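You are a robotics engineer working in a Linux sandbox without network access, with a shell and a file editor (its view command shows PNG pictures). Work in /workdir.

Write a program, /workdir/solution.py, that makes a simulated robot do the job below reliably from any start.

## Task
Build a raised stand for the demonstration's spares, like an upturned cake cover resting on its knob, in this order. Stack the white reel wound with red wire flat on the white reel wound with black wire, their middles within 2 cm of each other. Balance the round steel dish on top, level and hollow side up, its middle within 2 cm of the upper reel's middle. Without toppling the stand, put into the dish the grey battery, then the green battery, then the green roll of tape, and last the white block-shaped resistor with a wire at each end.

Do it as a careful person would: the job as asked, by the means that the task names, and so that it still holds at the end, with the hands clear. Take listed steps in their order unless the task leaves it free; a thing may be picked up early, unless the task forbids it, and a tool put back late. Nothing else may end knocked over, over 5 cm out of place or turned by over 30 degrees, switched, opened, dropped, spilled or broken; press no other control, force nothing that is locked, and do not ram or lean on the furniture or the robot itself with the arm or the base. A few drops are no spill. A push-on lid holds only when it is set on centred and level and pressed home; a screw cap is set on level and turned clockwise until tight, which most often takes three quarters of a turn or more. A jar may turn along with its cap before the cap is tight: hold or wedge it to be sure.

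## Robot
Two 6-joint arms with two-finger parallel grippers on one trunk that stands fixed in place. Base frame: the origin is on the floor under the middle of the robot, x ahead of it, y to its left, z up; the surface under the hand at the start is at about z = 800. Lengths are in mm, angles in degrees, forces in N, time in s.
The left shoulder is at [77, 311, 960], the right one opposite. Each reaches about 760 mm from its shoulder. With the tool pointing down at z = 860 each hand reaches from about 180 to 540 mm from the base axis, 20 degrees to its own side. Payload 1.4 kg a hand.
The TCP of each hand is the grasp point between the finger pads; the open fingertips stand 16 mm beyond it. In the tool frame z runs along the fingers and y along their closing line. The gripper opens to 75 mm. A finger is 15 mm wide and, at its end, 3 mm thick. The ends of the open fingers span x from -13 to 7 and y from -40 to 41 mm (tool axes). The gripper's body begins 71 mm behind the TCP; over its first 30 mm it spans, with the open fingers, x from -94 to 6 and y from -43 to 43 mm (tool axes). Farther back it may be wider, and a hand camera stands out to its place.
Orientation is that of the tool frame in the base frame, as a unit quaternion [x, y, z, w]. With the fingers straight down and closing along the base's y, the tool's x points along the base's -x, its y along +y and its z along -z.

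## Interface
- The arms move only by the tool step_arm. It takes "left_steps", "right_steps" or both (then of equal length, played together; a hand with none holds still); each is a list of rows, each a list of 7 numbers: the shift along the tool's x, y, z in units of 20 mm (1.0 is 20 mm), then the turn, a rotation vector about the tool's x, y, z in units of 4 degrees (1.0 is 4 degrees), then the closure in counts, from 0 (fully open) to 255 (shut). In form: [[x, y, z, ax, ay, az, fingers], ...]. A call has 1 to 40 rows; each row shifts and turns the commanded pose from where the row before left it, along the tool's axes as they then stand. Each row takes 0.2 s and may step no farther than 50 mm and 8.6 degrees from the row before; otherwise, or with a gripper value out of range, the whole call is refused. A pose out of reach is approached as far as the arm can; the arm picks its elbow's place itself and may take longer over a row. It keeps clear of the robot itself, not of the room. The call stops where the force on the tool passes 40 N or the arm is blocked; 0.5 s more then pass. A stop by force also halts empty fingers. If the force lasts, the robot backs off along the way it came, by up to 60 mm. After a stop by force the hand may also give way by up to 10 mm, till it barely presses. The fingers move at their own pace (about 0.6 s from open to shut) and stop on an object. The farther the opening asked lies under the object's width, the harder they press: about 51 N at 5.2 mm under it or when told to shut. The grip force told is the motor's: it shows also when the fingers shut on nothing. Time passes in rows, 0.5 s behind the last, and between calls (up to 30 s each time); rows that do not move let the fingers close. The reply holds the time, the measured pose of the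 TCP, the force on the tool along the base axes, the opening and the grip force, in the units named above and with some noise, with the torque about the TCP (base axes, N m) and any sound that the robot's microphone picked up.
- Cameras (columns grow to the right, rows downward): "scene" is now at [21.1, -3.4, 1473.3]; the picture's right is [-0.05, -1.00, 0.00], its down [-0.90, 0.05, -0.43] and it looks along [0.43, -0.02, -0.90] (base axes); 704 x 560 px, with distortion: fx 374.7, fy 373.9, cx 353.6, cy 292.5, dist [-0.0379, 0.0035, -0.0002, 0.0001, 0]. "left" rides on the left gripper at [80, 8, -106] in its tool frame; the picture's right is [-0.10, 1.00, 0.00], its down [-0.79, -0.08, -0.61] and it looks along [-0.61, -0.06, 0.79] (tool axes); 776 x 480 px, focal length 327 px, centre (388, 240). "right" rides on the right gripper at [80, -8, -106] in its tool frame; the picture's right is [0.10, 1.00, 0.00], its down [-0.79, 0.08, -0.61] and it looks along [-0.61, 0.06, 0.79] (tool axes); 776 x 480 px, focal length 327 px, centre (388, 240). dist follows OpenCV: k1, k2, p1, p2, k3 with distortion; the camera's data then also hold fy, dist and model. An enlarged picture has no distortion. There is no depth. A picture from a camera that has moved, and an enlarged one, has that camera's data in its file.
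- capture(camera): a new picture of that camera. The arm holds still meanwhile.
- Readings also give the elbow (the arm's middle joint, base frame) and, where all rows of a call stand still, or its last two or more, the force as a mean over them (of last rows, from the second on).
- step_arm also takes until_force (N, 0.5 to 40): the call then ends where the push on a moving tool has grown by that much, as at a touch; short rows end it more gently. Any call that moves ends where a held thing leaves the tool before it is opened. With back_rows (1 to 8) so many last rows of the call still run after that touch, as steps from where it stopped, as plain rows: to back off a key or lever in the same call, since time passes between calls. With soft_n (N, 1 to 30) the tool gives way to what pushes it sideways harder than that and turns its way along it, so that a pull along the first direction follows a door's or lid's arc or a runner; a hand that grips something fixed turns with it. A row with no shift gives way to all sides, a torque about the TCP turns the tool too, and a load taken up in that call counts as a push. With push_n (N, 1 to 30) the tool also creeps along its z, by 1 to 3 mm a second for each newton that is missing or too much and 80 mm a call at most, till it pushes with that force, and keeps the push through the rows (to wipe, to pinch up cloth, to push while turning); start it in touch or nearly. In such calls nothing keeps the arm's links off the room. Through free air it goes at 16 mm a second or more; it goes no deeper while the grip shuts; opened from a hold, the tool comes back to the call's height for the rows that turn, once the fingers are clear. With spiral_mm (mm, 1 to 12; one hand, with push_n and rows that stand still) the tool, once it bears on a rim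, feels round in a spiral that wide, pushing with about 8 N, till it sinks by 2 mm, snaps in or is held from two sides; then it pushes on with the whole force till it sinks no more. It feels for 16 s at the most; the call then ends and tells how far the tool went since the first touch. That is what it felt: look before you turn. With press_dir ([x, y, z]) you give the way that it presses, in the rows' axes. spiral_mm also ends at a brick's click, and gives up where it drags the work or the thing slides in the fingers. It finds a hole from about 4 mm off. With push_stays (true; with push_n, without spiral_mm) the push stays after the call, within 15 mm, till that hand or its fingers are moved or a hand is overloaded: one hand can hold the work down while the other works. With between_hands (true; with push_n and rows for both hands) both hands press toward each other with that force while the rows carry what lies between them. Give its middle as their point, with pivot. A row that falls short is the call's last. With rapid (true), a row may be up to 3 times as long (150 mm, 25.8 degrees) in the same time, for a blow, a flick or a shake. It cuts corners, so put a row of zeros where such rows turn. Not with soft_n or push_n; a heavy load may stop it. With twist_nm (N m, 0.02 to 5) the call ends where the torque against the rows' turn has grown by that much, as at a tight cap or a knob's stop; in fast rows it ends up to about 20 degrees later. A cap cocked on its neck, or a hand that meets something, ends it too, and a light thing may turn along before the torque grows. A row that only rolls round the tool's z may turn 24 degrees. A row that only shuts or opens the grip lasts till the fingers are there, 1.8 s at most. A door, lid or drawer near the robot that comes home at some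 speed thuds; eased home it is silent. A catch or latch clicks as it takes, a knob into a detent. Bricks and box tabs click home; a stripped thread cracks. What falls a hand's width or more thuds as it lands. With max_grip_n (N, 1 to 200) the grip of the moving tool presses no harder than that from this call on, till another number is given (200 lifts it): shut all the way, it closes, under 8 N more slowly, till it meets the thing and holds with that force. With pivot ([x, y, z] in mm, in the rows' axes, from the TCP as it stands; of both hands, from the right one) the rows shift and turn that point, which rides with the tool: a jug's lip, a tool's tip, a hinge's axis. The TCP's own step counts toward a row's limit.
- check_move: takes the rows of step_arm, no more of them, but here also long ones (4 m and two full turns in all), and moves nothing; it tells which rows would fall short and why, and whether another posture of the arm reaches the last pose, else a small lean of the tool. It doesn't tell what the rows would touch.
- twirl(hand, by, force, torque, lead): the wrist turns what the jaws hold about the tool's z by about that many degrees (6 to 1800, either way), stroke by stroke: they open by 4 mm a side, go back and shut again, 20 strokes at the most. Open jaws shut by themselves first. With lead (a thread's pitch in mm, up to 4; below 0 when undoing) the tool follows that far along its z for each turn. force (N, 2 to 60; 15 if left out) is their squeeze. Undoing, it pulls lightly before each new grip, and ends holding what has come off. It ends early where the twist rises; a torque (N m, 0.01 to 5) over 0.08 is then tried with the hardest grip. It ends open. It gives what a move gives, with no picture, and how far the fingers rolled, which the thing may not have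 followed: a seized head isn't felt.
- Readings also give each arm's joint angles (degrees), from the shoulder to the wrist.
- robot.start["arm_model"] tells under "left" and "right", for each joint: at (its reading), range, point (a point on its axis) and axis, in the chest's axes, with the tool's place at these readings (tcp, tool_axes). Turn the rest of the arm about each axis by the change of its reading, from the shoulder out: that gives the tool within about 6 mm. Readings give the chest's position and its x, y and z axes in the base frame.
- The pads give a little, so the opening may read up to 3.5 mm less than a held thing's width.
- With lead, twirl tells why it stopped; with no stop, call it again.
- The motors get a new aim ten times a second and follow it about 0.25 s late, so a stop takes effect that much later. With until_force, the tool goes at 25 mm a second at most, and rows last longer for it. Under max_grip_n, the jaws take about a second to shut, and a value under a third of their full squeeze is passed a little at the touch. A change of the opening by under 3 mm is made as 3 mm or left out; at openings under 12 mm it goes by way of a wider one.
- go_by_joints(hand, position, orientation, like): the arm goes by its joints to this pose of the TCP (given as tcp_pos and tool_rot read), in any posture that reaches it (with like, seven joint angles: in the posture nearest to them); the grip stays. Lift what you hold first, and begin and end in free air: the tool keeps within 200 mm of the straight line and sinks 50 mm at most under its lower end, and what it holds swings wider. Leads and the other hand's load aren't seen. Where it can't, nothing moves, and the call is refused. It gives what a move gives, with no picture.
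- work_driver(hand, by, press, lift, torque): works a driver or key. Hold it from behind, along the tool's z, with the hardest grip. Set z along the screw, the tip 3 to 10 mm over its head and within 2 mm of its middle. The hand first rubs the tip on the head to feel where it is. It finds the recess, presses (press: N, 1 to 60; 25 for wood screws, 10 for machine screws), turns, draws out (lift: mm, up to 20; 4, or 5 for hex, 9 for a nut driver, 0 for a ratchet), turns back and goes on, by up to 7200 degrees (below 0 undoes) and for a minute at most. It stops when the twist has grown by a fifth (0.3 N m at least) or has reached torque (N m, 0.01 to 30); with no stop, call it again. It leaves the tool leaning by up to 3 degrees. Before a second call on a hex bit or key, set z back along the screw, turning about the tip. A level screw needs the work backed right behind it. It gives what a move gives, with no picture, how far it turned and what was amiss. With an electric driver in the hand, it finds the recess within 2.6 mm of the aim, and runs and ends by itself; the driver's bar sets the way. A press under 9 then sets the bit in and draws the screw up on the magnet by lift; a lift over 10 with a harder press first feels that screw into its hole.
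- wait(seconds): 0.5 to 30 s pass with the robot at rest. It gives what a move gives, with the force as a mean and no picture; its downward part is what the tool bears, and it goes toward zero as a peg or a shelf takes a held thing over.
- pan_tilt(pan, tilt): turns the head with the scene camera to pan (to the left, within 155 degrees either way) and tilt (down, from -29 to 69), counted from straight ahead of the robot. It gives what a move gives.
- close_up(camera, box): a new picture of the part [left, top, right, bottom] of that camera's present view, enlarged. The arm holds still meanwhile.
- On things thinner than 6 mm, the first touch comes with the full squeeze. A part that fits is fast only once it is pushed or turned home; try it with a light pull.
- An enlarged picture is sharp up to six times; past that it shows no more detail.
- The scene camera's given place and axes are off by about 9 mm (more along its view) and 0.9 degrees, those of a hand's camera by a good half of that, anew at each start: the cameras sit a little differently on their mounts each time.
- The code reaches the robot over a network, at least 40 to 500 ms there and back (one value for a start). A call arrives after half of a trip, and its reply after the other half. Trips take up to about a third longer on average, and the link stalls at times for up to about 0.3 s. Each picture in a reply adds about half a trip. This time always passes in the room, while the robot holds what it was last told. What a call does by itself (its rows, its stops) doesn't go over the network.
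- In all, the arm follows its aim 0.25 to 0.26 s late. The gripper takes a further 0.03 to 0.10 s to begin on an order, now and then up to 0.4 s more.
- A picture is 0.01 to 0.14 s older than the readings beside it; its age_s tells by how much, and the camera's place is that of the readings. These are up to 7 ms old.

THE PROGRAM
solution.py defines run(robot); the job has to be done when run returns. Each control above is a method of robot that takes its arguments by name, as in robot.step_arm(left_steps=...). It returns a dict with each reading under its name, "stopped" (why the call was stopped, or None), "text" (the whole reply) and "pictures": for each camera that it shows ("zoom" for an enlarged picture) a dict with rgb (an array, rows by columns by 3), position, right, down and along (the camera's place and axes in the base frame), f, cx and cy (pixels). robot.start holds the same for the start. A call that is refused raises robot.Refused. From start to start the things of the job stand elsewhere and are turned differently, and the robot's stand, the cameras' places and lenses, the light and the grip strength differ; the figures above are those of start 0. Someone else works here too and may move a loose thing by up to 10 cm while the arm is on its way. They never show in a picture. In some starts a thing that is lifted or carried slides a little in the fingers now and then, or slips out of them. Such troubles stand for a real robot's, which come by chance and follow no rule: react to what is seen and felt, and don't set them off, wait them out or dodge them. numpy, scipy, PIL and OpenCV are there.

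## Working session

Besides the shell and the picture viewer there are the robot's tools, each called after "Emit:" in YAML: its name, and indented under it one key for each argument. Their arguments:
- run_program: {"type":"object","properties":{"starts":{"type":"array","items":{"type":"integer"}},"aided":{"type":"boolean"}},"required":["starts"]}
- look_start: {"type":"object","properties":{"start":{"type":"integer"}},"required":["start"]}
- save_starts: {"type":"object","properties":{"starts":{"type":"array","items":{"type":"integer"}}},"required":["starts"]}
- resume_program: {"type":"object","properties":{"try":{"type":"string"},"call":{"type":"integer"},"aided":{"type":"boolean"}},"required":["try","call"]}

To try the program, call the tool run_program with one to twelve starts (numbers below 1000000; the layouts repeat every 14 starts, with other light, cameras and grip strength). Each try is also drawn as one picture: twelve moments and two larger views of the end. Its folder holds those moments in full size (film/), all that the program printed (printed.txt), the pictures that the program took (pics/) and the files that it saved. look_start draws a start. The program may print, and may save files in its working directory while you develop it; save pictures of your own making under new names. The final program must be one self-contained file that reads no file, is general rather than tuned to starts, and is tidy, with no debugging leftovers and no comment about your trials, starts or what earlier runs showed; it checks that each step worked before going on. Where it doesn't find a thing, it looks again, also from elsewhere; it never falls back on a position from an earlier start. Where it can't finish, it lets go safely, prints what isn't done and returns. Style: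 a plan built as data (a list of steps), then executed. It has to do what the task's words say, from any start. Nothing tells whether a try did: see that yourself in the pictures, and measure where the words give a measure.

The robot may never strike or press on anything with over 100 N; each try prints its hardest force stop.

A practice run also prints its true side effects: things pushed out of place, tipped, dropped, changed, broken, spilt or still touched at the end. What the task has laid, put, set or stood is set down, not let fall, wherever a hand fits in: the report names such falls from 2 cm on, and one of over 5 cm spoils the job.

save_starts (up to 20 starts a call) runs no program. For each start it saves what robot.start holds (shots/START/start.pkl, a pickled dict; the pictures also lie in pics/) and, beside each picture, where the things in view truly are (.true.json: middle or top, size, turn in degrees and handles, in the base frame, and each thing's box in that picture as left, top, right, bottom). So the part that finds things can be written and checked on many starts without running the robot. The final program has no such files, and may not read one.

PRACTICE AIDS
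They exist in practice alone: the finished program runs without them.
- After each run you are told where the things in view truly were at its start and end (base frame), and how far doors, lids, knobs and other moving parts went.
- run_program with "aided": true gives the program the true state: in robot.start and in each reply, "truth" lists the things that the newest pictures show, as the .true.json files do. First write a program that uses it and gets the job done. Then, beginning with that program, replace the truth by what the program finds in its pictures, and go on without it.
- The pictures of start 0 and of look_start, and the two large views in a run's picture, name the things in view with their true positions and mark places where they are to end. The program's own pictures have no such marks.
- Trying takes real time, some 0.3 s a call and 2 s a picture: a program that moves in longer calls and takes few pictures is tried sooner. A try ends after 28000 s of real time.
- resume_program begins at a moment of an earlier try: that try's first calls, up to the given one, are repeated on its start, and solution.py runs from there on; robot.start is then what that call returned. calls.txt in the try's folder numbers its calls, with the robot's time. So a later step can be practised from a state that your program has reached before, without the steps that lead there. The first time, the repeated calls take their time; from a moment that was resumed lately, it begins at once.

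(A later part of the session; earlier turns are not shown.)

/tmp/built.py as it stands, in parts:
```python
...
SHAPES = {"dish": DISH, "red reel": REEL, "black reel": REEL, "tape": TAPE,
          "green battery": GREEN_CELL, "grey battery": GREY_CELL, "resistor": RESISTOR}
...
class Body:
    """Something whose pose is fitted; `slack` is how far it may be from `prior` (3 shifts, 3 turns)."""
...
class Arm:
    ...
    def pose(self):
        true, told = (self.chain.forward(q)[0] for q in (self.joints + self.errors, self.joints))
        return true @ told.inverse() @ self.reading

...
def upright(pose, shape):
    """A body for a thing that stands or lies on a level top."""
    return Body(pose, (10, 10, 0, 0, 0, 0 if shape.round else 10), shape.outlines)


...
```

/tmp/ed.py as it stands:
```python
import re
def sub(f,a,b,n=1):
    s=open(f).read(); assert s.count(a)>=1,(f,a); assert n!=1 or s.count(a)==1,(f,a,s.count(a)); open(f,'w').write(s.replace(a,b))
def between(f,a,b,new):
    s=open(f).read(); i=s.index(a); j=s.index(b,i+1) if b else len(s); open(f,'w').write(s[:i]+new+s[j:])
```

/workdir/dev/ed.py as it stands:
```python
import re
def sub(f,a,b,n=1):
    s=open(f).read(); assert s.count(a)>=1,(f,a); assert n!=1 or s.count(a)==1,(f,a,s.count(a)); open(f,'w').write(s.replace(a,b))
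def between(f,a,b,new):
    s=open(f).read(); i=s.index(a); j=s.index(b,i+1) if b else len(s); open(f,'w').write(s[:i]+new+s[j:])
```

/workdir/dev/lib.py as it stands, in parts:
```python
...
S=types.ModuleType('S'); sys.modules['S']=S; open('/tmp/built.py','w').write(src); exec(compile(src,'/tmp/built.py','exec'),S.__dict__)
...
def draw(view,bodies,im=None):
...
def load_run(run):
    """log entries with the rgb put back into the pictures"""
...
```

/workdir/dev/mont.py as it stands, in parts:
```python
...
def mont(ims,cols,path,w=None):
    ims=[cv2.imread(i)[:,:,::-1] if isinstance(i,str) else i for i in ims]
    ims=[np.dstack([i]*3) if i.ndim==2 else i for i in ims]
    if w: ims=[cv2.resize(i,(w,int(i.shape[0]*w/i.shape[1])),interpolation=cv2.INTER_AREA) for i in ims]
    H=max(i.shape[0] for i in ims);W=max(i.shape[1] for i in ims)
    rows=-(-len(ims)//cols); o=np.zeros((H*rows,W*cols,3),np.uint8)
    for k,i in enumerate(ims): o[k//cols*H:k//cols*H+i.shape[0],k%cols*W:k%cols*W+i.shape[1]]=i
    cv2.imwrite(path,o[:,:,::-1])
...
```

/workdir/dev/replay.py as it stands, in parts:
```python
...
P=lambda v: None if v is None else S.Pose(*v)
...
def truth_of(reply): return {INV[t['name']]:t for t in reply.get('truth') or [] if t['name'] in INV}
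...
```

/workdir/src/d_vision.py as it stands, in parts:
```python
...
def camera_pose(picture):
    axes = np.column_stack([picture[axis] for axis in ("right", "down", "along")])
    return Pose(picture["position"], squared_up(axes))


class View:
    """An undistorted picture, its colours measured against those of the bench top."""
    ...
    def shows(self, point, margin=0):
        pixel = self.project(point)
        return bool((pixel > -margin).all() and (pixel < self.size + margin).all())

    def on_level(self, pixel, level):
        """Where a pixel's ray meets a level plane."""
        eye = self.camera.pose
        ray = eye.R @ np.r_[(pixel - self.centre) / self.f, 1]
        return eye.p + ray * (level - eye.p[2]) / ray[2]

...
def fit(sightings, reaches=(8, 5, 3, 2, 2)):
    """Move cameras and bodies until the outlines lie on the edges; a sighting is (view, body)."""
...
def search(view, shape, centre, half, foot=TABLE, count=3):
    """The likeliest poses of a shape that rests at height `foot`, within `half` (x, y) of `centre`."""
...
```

```bash
cd /workdir && for s in 3 5 1 4 10 13; do echo == $s; grep -E "map grey|map resis|Trying|SOUND|MISSING|STOPPED" runs/010_start$s/printed.txt | cut -c1-150 | head -22; done
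```

```text
== 3
[20 10s]   map grey battery [ 547.8 -273.8  807. ] yaw 55 tilt 0.0 | true [533.0, -286.0, 807.0] tilt 0 yaw 54.0
[20 10s]   map resistor [412.  -76.  804.5] yaw 48 tilt 0.0 | true [399.0, -87.0, 804.0] tilt 0 yaw -133.0
[20 10s]   MISSING {'dish'}
[203 244s]   map grey battery [410.3 -75.4 807. ] yaw 48 tilt 0.0 | true [405.0, 52.0, 869.0] tilt 7 yaw 71.0
Trying to put the grey battery into the dish: the grey battery isn't where it was
Trying to put the grey battery into the dish: the grey battery isn't where it was
Trying to put the grey battery into the dish: the grey battery isn't where it was
Trying to put the grey battery into the dish: the grey battery isn't in the hand
[266 342s] SOUND heard: thud
Trying to put the grey battery into the dish: the grey battery isn't where it was
== 5
[16 10s]   map grey battery [ 356.2 -272.2  807. ] yaw 27 tilt 0.0 | true [357.0, -271.0, 807.0] tilt 0 yaw 27.0
[16 10s]   map resistor [ 333.7 -181.4  804.5] yaw 65 tilt 0.0 | true [335.0, -180.0, 804.0] tilt 0 yaw -115.0
[153 160s]   map grey battery [ 528.5 -202.2  807. ] yaw 90 tilt 0.0 | true [419.0, -105.0, 869.0] tilt 3 yaw 3.0
Trying to put the grey battery into the dish: the grey battery isn't where it was
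Trying to put the grey battery into the dish: the grey battery isn't where it was
Trying to put the grey battery into the dish: the grey battery isn't where it was
Trying to put the grey battery into the dish: a finger met something at the grey battery
Trying to put the grey battery into the dish: the grey battery isn't where it was
== 1
[16 11s]   map grey battery [ 481.2 -289.1  807. ] yaw 80 tilt 0.0 | true [494.0, -283.0, 807.0] tilt 0 yaw 80.0
[16 11s]   map resistor [366.8 -95.6 804.5] yaw 82 tilt 0.0 | true [376.0, -92.0, 804.0] tilt 0 yaw -97.0
[105 155s]   map resistor [ 359.8 -191.4  804.5] yaw 20 tilt 0.0 | true [371.0, -188.0, 804.0] tilt 0 yaw -159.0
[195 291s]   map grey battery [ 357.8 -190.5  807. ] yaw 20 tilt 0.0 | true [397.0, -13.0, 869.0] tilt 10 yaw 66.0
Trying to put the grey battery into the dish: the grey battery isn't where it was
Trying to put the grey battery into the dish: the grey battery isn't where it was
Trying to put the grey battery into the dish: the grey battery isn't where it was
Trying to put the grey battery into the dish: the grey battery isn't where it was
Trying to put the grey battery into the dish: the grey battery isn't where it was
== 4
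[16 11s]   map grey battery [ 417.9 -150.3  807. ] yaw 15 tilt 0.0 | true [421.0, -146.0, 807.0] tilt 0 yaw -165.0
[16 11s]   map resistor [ 335.  -251.8  804.5] yaw 141 tilt 0.0 | true [339.0, -248.0, 804.0] tilt 0 yaw -39.0
[99 143s]   map grey battery [ 438.8 -242.3  807. ] yaw 9 tilt 0.0 | true [443.0, -238.0, 807.0] tilt 11 yaw -171.0
[191 280s]   map grey battery [ 410.6 -116.7  869. ] yaw 2 tilt 0.0 | true [414.0, -113.0, 869.0] tilt 9 yaw -176.0
[236 348s]   map grey battery [ 410.9 -127.7  869. ] yaw 6 tilt 0.0 | true [414.0, -123.0, 869.0] tilt 83 yaw -173.0
[272 410s]   map grey battery [ 576.2 -206.2  807. ] yaw 90 tilt 0.0 | true [414.0, -123.0, 869.0] tilt 83 yaw -173.0
[279 434s] SOUND heard: click
Trying to put the grey battery into the dish: a finger met something at the grey battery
Trying to put the grey battery into the dish: the grey battery isn't where it was
[303 474s]   map grey battery [ 410.9 -127.7  869. ] yaw 6 tilt 0.0 | true [414.0, -123.0, 869.0] tilt 83 yaw -173.0
[347 549s]   map resistor [371.1 -84.2 866.5] yaw 96 tilt 0.0 | true [373.0, -82.0, 866.0] tilt 0 yaw 98.0
== 10
[16 10s]   map grey battery [ 425.7 -263.4  807. ] yaw 88 tilt 0.0 | true [422.0, -262.0, 807.0] tilt 0 yaw 87.0
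[16 10s]   map resistor [384.4 -43.7 804.5] yaw 17 tilt 0.0 | true [383.0, -42.0, 804.0] tilt 0 yaw 16.0
[92 116s]   map resistor [487.5 261.3 804.5] yaw -5 tilt 0.0 | true [489.0, 262.0, 804.0] tilt 0 yaw -6.0
[183 228s]   map grey battery [ 582.8 -150.6  807. ] yaw 91 tilt 0.0 | true [384.0, 45.0, 869.0] tilt 0 yaw 72.0
Trying to put the grey battery into the dish: the grey battery isn't where it was
[204 270s] SOUND heard: click
Trying to put the grey battery into the dish: a finger met something at the grey battery
Trying to put the grey battery into the dish: a finger met something at the grey battery
[249 332s] SOUND heard: click
Trying to put the grey battery into the dish: a finger met something at the grey battery
[268 350s]   map grey battery [ 585.3 -149.9  807. ] yaw 91 tilt 0.0 | true [384.0, 45.0, 869.0] tilt 0 yaw 72.0
[274 366s] SOUND heard: click
Trying to put the grey battery into the dish: a finger met something at the grey battery
== 13
[16 10s]   map grey battery [ 588.1 -275.4  807. ] yaw 153 tilt 0.0 | true [593.0, -261.0, 807.0] tilt 0 yaw -26.0
[16 10s]   map resistor [421.1 -84.2 804.5] yaw 95 tilt 0.0 | true [422.0, -72.0, 804.0] tilt 0 yaw 96.0
[143 166s]   map resistor [ 489.1 -410.9  804.5] yaw 166 tilt 0.0 | true [495.0, -398.0, 804.0] tilt 0 yaw -13.0
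[238 272s]   map grey battery [ 627.9 -166.5  807. ] yaw 89 tilt 0.0 | true [451.0, 0.0, 869.0] tilt 27 yaw 63.0
Trying to put the grey battery into the dish: no hand can get at the grey battery
Trying to put the grey battery into the dish: no hand can get at the grey battery
Trying to put the grey battery into the dish: no hand can get at the grey battery
Trying to put the grey battery into the dish: no hand can get at the grey battery
Trying to put the grey battery into the dish: no hand can get at the grey battery
```

View /workdir/runs/010_start3/film.png

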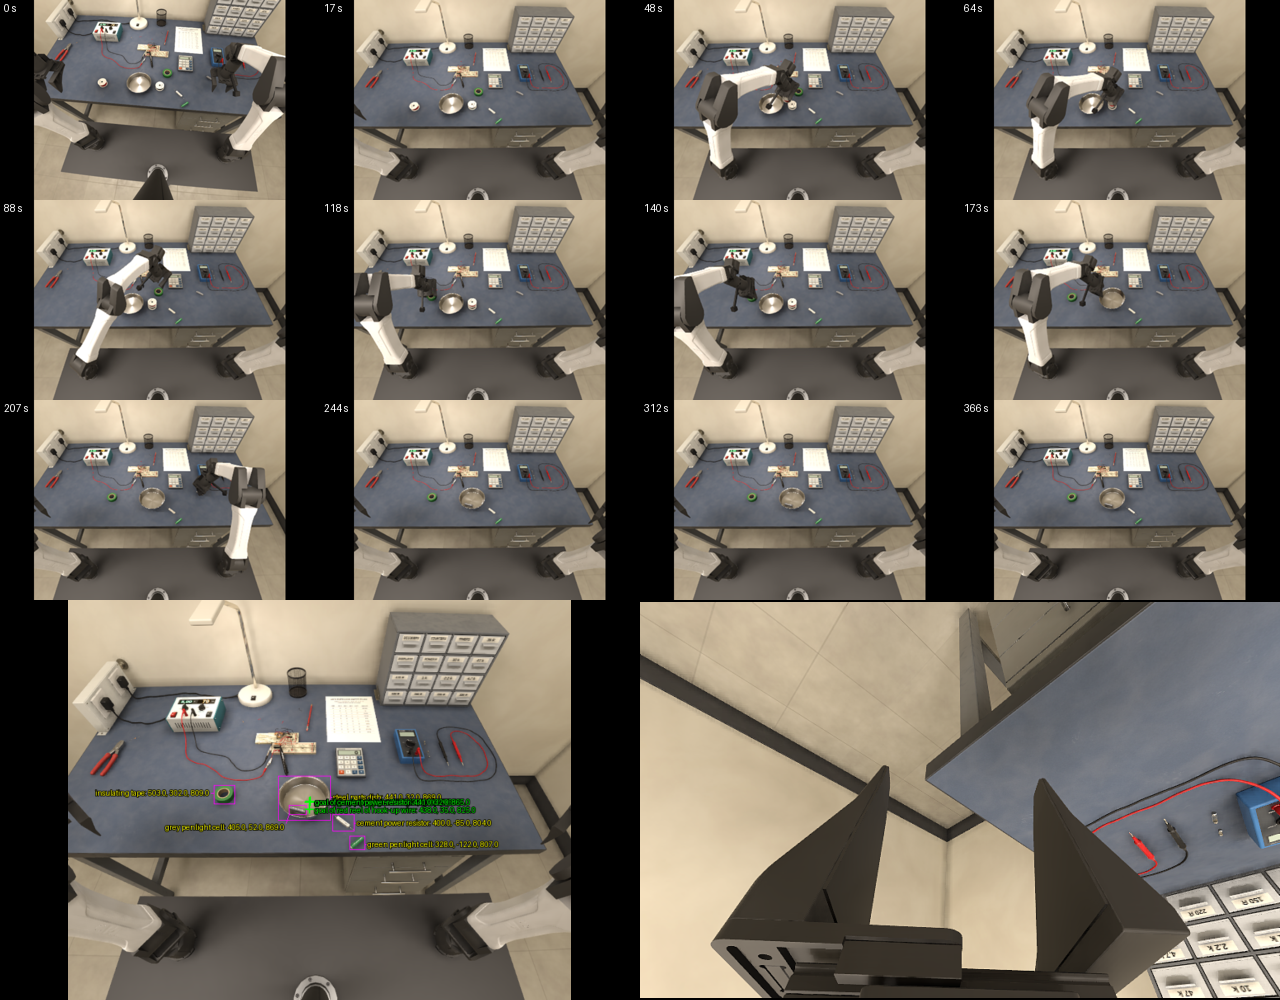

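```bash
cd /workdir && cat dev/replay.py | head -40; cat > dev/cands.py <<'EOF'
"""true and false candidates for the spares in the logged head close-ups"""
from replay import *
rows=[]; ims=[]
for run in sys.argv[1:]:
    L=load_run(run); T={}; seen=set()
    maps=[r for c,a,r in L if c=='map']; he=P(maps[0]['head_error'])
    th={n:P(v) for n,v in maps[0]['things'].items()}
    for i,(c,a,r) in enumerate(L):
        if c in('map','state'): continue
        T.update(truth_of(r))
        if i<30 and 'tape' in T: off=th['tape'].p[:2]-T['tape']['centre'][:2]
        if c!='close_up': continue
        key=tuple(np.array(a['box'])//8)
        if key in seen or a['box'][2]-a['box'][0]>135: continue
        seen.add(key)
        p=r['pictures']['zoom']; v=S.View(p,S.Body(S.camera_pose(p)@he))
        mid=v.on_level(v.size/2,805)
        for n in ('grey battery','green battery','resistor'):
            sh=S.SHAPES[n]
            for sc,g in S.search(v,sh,mid[:2],(70,70),count=3):
                b=S.upright(g,sh); S.fit([(v,b)],(12,8,5,3,2))
                near=[m for m,t in T.items() if np.linalg.norm(b.pose.p[:2]-off-t['centre'][:2])<15 and t['centre'][2]<815]
                if b.match>0.45 and b.seen>.4 or n in near: rows.append((n,near[0] if near else 'none',round(sc,2),round(b.match,2),run[5:]))
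import collections
g=collections.defaultdict(list)
for n,m,sc,ma,run in rows: g[n,m].append((sc,ma))
for k,v in sorted(g.items()):
    v=np.array(v); print(k,len(v),'score',np.percentile(v[:,0],[0,10,50,90,100]),'match',np.percentile(v[:,1],[0,10,50,90,100]))
EOF
./py dev/cands.py runs/010_start* runs/009_start{0,2}
```

```text
"""replay the sights of runs offline with the present code"""
from lib import *
P=lambda v: None if v is None else S.Pose(*v)
INV={v:k for k,v in NAMES.items()}
class R:
    def __init__(s,r): s.r=r
    def capture(s,camera): return s.r
def states(run):
    L=load_run(run); s=int(run.split('start')[-1]); st=None
    f=f'{run}/start.pkl'
    st=pickle.load(open(f,'rb')) if os.path.exists(f) else pickle.load(open(f'shots/{s}/start.pkl','rb'))
    for i,(c,a,r) in enumerate(L):
        if c!='state': continue
        arm=S.Arm(Dummy(st),r['side'])
        for k in('mount','reading','sighted'): setattr(arm,k,P(r[k]))
        for k in('mount_known','errors','joints','opening'): setattr(arm,k,r[k])
        arm.errors=arm.errors.copy()
        if r['load']:
            arm.load=S.Load(r['load'][0],P(r['load'][2]),None,None); arm.load.in_hand=P(r['load'][1])
        b=S.Bench.__new__(S.Bench); b.things={n:P(v) for n,v in r['things'].items()}
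        reply=L[i+1][2]
        yield arm,b,S.Eyes(R(reply),b),r['wanted'],reply
def truth_of(reply): return {INV[t['name']]:t for t in reply.get('truth') or [] if t['name'] in INV}
def spy_align():
    out={}
    f=S.Eyes.align
    def g(s,view,start,marks,wanted):
        r=f(s,view,start,marks,wanted); sc=sum(b.match*b.seen for b in r[1].values())
        if 'sc' not in out or sc>out['sc']: out.update(sc=sc,view=view,marks=marks,r=r)
        return r
    S.Eyes.align=g; return out
if __name__=='__main__':
    out=spy_align(); ims=[]
    for run in sys.argv[1:]:
        n=0
        for arm,b,eyes,w,reply in states(run):
            out.clear(); pre=arm.pose; seen=eyes.sight(arm,w); n+=1
            v=out['view']; v.camera.pose=out['r'][0]; f=reply['pictures'][arm.side]['file']
            bad=[]
            for name,pose in out['marks'].items():
('green battery', 'green battery') 28 score [0.41 0.59 0.89 0.95 0.98] match [0.05 0.7  0.96 1.   1.  ]
('green battery', 'none') 1 score [0.54 0.54 0.54 0.54 0.54] match [0.57 0.57 0.57 0.57 0.57]
('grey battery', 'grey battery') 34 score [0.58 0.76 0.92 0.95 0.98] match [0.55 0.69 0.93 0.96 0.98]
('grey battery', 'none') 45 score [0.33 0.38 0.48 0.6  0.84] match [0.45 0.47 0.65 0.73 0.82]
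('grey battery', 'resistor') 24 score [0.46 0.47 0.48 0.53 0.54] match [0.45 0.7  0.81 0.94 0.96]
('resistor', 'grey battery') 8 score [0.35 0.36 0.4  0.44 0.46] match [0.65 0.79 0.88 0.89 0.9 ]
('resistor', 'none') 16 score [0.33 0.35 0.4  0.58 0.92] match [0.45 0.46 0.51 0.55 0.95]
('resistor', 'resistor') 38 score [0.6  0.78 0.84 0.87 0.88] match [0.57 0.92 1.   1.   1.  ]
```

```bash
cd /workdir && ./py - <<'EOF'
from ed import *
sub('dev/cands.py',"""rows.append((n,near[0] if near else 'none',round(sc,2),round(b.match,2),run[5:]))""","""
                    rows.append((n,near[0] if near else 'none',round(sc,2),round(b.match,2),run[5:]))
                    if (n in near) != (sc+b.match>1.32): print(rows[-1],b.pose.p); ims.append(draw(v,[b]))""")
open('dev/cands.py','a').write("mont(ims[:15],5,'/tmp/m1.png',380)\n")
EOF
cat dev/mont.py | head -20; ./py dev/cands.py runs/010_start* runs/009_start{0,2}
```

```text
import sys,numpy as np,cv2
def mont(ims,cols,path,w=None):
    ims=[cv2.imread(i)[:,:,::-1] if isinstance(i,str) else i for i in ims]
    ims=[np.dstack([i]*3) if i.ndim==2 else i for i in ims]
    if w: ims=[cv2.resize(i,(w,int(i.shape[0]*w/i.shape[1])),interpolation=cv2.INTER_AREA) for i in ims]
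    H=max(i.shape[0] for i in ims);W=max(i.shape[1] for i in ims)
    rows=-(-len(ims)//cols); o=np.zeros((H*rows,W*cols,3),np.uint8)
    for k,i in enumerate(ims): o[k//cols*H:k//cols*H+i.shape[0],k%cols*W:k%cols*W+i.shape[1]]=i
    cv2.imwrite(path,o[:,:,::-1])
if __name__=='__main__': mont(sys.argv[4:],int(sys.argv[2]),sys.argv[1],int(sys.argv[3]) or None)
('grey battery', 'resistor', 0.51, np.float64(0.88), '010_start1') [365.21 -94.83 800.  ]
('grey battery', 'grey battery', 0.66, np.float64(0.61), '010_start1') [ 478.85 -300.81  800.  ]
('grey battery', 'none', 0.61, np.float64(0.77), '010_start1') [ 568.72 -208.18  800.  ]
('grey battery', 'resistor', 0.52, np.float64(0.92), '010_start1') [365.2  -94.78 800.  ]
('grey battery', 'resistor', 0.49, np.float64(0.91), '010_start1') [365.39 -95.24 800.  ]
('resistor', 'grey battery', 0.46, np.float64(0.87), '010_start1') [ 482.8  -290.76  800.  ]
('grey battery', 'resistor', 0.52, np.float64(0.91), '010_start1') [365.13 -94.88 800.  ]
('resistor', 'resistor', 0.62, np.float64(0.62), '010_start10') [390.78 -41.79 800.  ]
('grey battery', 'grey battery', 0.58, np.float64(0.55), '010_start10') [ 426.09 -249.06  800.  ]
('green battery', 'green battery', 0.48, np.float64(0.05), '010_start10') [ 401.73 -157.55  800.  ]
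('grey battery', 'resistor', 0.47, np.float64(0.91), '010_start13') [419.64 -83.91 800.  ]
('grey battery', 'resistor', 0.48, np.float64(0.94), '010_start13') [419.53 -83.84 800.  ]
('grey battery', 'resistor', 0.47, np.float64(0.93), '010_start13') [419.64 -83.74 800.  ]
('grey battery', 'resistor', 0.47, np.float64(0.95), '010_start13') [419.54 -83.8  800.  ]
('grey battery', 'resistor', 0.48, np.float64(0.96), '010_start13') [419.64 -83.84 800.  ]
('resistor', 'none', 0.92, np.float64(0.47), '010_start3') [ 794.22 -231.61  800.  ]
('resistor', 'none', 0.37, np.float64(0.95), '010_start3') [804.92 222.05 800.  ]
('grey battery', 'resistor', 0.53, np.float64(0.81), '010_start3') [410.19 -75.82 800.  ]
('grey battery', 'resistor', 0.53, np.float64(0.8), '010_start3') [410.06 -75.9  800.  ]
('green battery', 'green battery', 0.59, np.float64(0.61), '010_start4') [ 376.2  -355.18  800.  ]
('green battery', 'green battery', 0.59, np.float64(0.62), '010_start4') [ 376.3  -354.25  800.  ]
('resistor', 'resistor', 0.6, np.float64(0.57), '010_start4') [ 343.84 -258.97  800.  ]
('grey battery', 'none', 0.51, np.float64(0.82), '010_start5') [ 240.03 -241.31  800.  ]
('grey battery', 'resistor', 0.47, np.float64(0.85), '010_start5') [ 332.81 -180.4   800.  ]
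('grey battery', 'none', 0.83, np.float64(0.72), '009_start2') [ 584.26 -205.95  800.  ]
('grey battery', 'grey battery', 0.67, np.float64(0.63), '009_start2') [ 407.8  -313.73  800.  ]
('green battery', 'green battery') 28 score [0.41 0.59 0.89 0.95 0.98] match [0.05 0.7  0.96 1.   1.  ]
('green battery', 'none') 1 score [0.54 0.54 0.54 0.54 0.54] match [0.57 0.57 0.57 0.57 0.57]
('grey battery', 'grey battery') 34 score [0.58 0.76 0.92 0.95 0.98] match [0.55 0.69 0.93 0.96 0.98]
('grey battery', 'none') 45 score [0.33 0.38 0.48 0.6  0.84] match [0.45 0.47 0.65 0.73 0.82]
('grey battery', 'resistor') 24 score [0.46 0.47 0.48 0.53 0.54] match [0.45 0.7  0.81 0.94 0.96]
('resistor', 'grey battery') 8 score [0.35 0.36 0.4  0.44 0.46] match [0.65 0.79 0.88 0.89 0.9 ]
('resistor', 'none') 16 score [0.33 0.35 0.4  0.58 0.92] match [0.45 0.46 0.51 0.55 0.95]
('resistor', 'resistor') 38 score [0.6  0.78 0.84 0.87 0.88] match [0.57 0.92 1.   1.   1.  ]
```

View /tmp/m1.png

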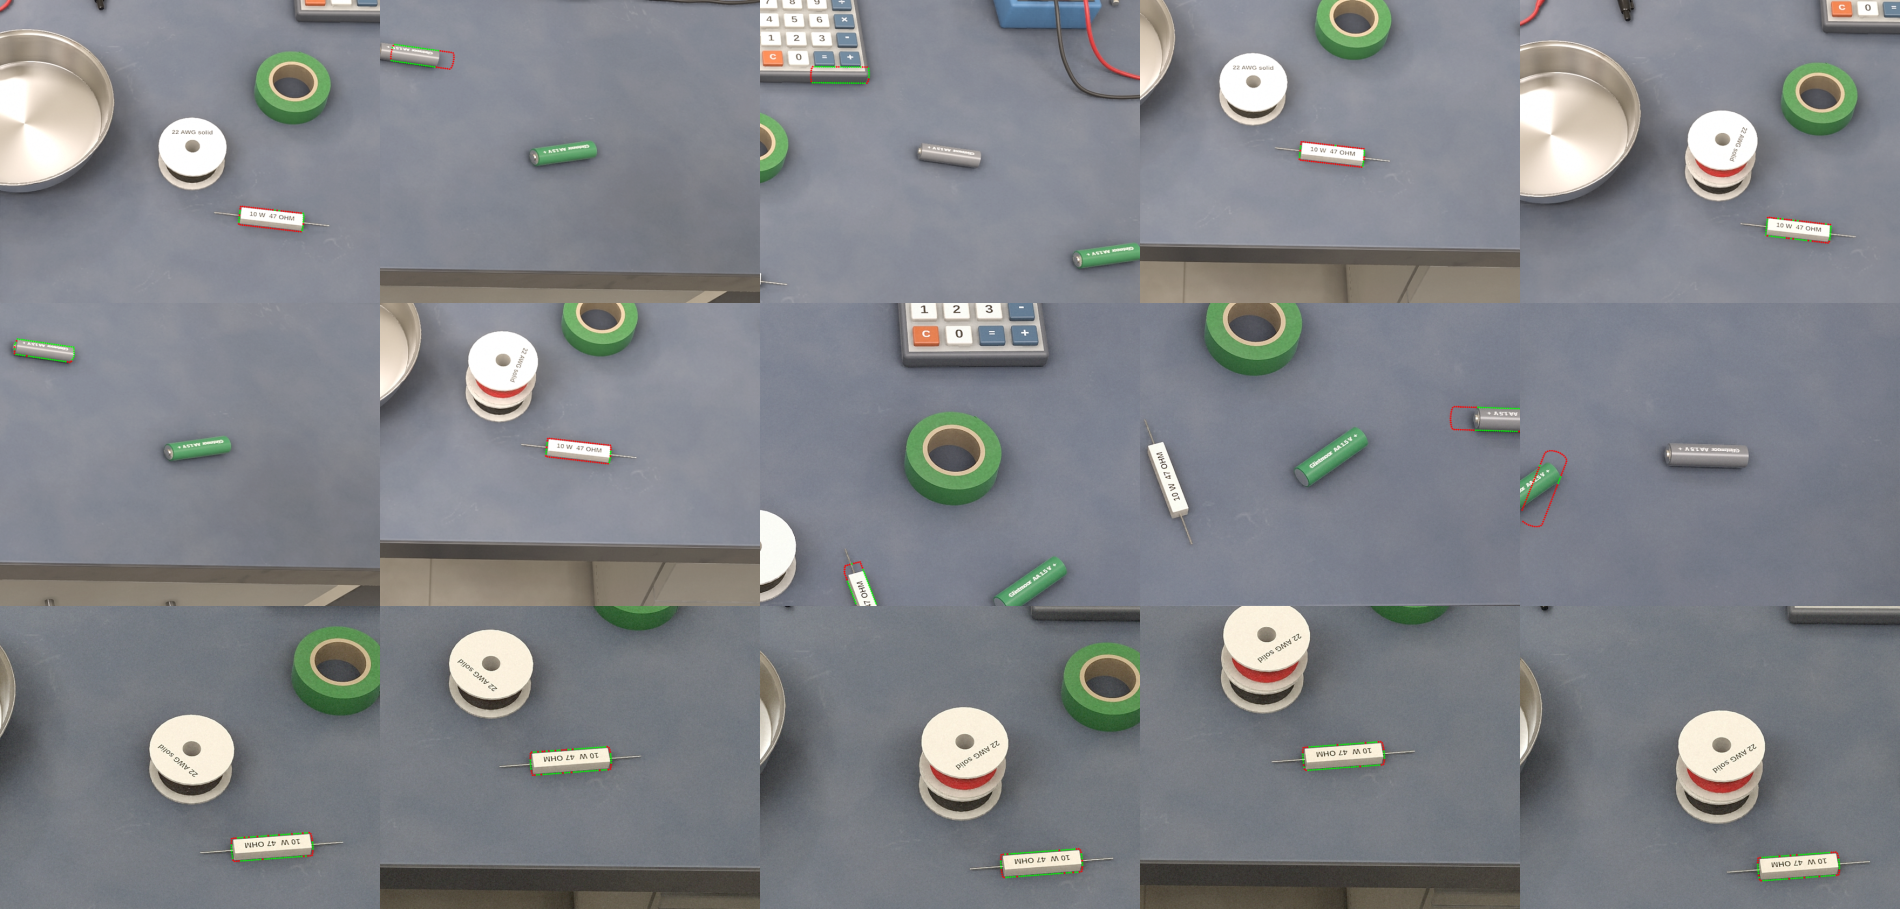

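```bash
cd /workdir && sed -i 's/S.search(v,sh,mid\[:2\],(70,70),count=3)/[x for x in S.search(v,sh,mid[:2],(15,15),count=3) if np.linalg.norm(x[1].p[:2]-mid[:2])<22]/; s/^mont(ims/if ims: mont(ims/; s/; print(rows\[-1\],b.pose.p);/;/' dev/cands.py && ./py dev/cands.py runs/010_start* runs/009_start{0,2} | tail -8
cat > /tmp/d.py <<'EOF'
from replay import *
L=load_run('runs/010_start3'); ims=[]
cu=[(a,r) for c,a,r in L[:22] if c=='close_up']
for a,r in cu: print(a['box'])
V=[S.View(r['pictures']['zoom'],S.Body(S.camera_pose(r['pictures']['zoom']))) for a,r in cu]
gs=sorted([g for v,m in zip(V[:3],(380,0,-380)) for g in S.search(v,S.DISH,(450,m),(230,190))],key=lambda g:-g[0])
for sc,g in gs: 
    print(sc,g.p)
    for v in V[:3]:
        if v.shows(g.p):
            b=S.upright(g,S.DISH); S.fit([(v,b)],(12,8,5,3,2)); print('  ',b.match,b.seen,b.pose.p); 
            if sc==gs[0][0]: ims.append(draw(v,[b]))
b=S.upright(gs[0][1],S.DISH); S.fit([(V[3],b)],(12,8,5,3,2)); print(b.match,b.pose.p); ims.append(draw(V[3],[b]))
mont(ims,3,'/tmp/m1.png',620)
EOF
./py /tmp/d.py
```

```text
('grey battery', 'resistor', 0.5, np.float64(0.84), '009_start2') [ 363.61 -196.35  800.  ]
('green battery', 'green battery') 13 score [0.87 0.89 0.9  0.97 0.98] match [0.71 0.92 0.97 1.   1.  ]
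('grey battery', 'grey battery') 16 score [0.89 0.9  0.92 0.95 0.98] match [0.83 0.89 0.93 0.96 0.97]
('grey battery', 'none') 4 score [0.44 0.45 0.48 0.5  0.5 ] match [0.7  0.7  0.71 0.71 0.71]
('grey battery', 'resistor') 14 score [0.47 0.48 0.5  0.53 0.54] match [0.45 0.59 0.8  0.93 0.95]
('resistor', 'grey battery') 6 score [0.34 0.35 0.44 0.46 0.48] match [0.84 0.85 0.88 0.9  0.91]
('resistor', 'none') 1 score [0.53 0.53 0.53 0.53 0.53] match [0.53 0.53 0.53 0.53 0.53]
('resistor', 'resistor') 20 score [0.8  0.82 0.84 0.86 0.89] match [0.91 0.98 1.   1.   1.  ]
[22, 195, 305, 419]
[221, 202, 484, 412]
[400, 194, 683, 419]
[212, 246, 331, 341]
[212, 246, 331, 341]
[335, 186, 453, 279]
[416, 167, 534, 260]
[229, 160, 346, 254]
[108, 251, 225, 344]
[271, 247, 388, 341]
[289, 210, 406, 303]
[346, 291, 463, 385]
[405, 214, 523, 307]
[327, 264, 444, 357]
0.9979305267333984 [439. 175. 800.]
   1.0 0.8666666666666667 [440.68 174.5  800.  ]
   0.9916666666666667 1.0 [440.7  174.65 800.  ]
0.9931344389915466 [439. 173. 800.]
   1.0 0.8666666666666667 [440.68 174.5  800.  ]
   0.9916666666666667 1.0 [440.7  174.65 800.  ]
0.6902785897254944 [ 616. -100.  800.]
   0.21929824561403508 1.0 [ 619.31 -100.76  800.  ]
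0.6838375926017761 [ 679. -309.  800.]
   0.3333333333333333 0.3611111111111111 [ 684.65 -296.45  800.  ]
   0.2465753424657534 0.7525773195876289 [ 684.24 -305.39  800.  ]
0.55816251039505 [703. 166. 800.]
   0.225 0.42105263157894735 [703.7  160.35 800.  ]
   0.25925925925925924 0.5094339622641509 [703.9  167.34 800.  ]
0.44206908345222473 [ 235. -193.  800.]
   0.06779661016949153 0.49166666666666664 [ 232.7  -194.68  800.  ]
   0.1320754716981132 0.8833333333333333 [ 232.65 -197.69  800.  ]
0.39260977506637573 [226. 595. 800.]
   0.046153846153846156 0.5416666666666666 [224.61 593.54 800.  ]
0.38189035654067993 [ 226. -147.  800.]
   0.0975609756097561 0.6833333333333333 [ 224.82 -146.85  800.  ]
   0.14492753623188406 0.575 [ 221.47 -146.56  800.  ]
0.335101842880249 [ 229. -573.  800.]
   0.04285714285714286 0.5833333333333334 [ 224.33 -572.41  800.  ]
0.44166666666666665 [439.39 175.27 800.  ]
```

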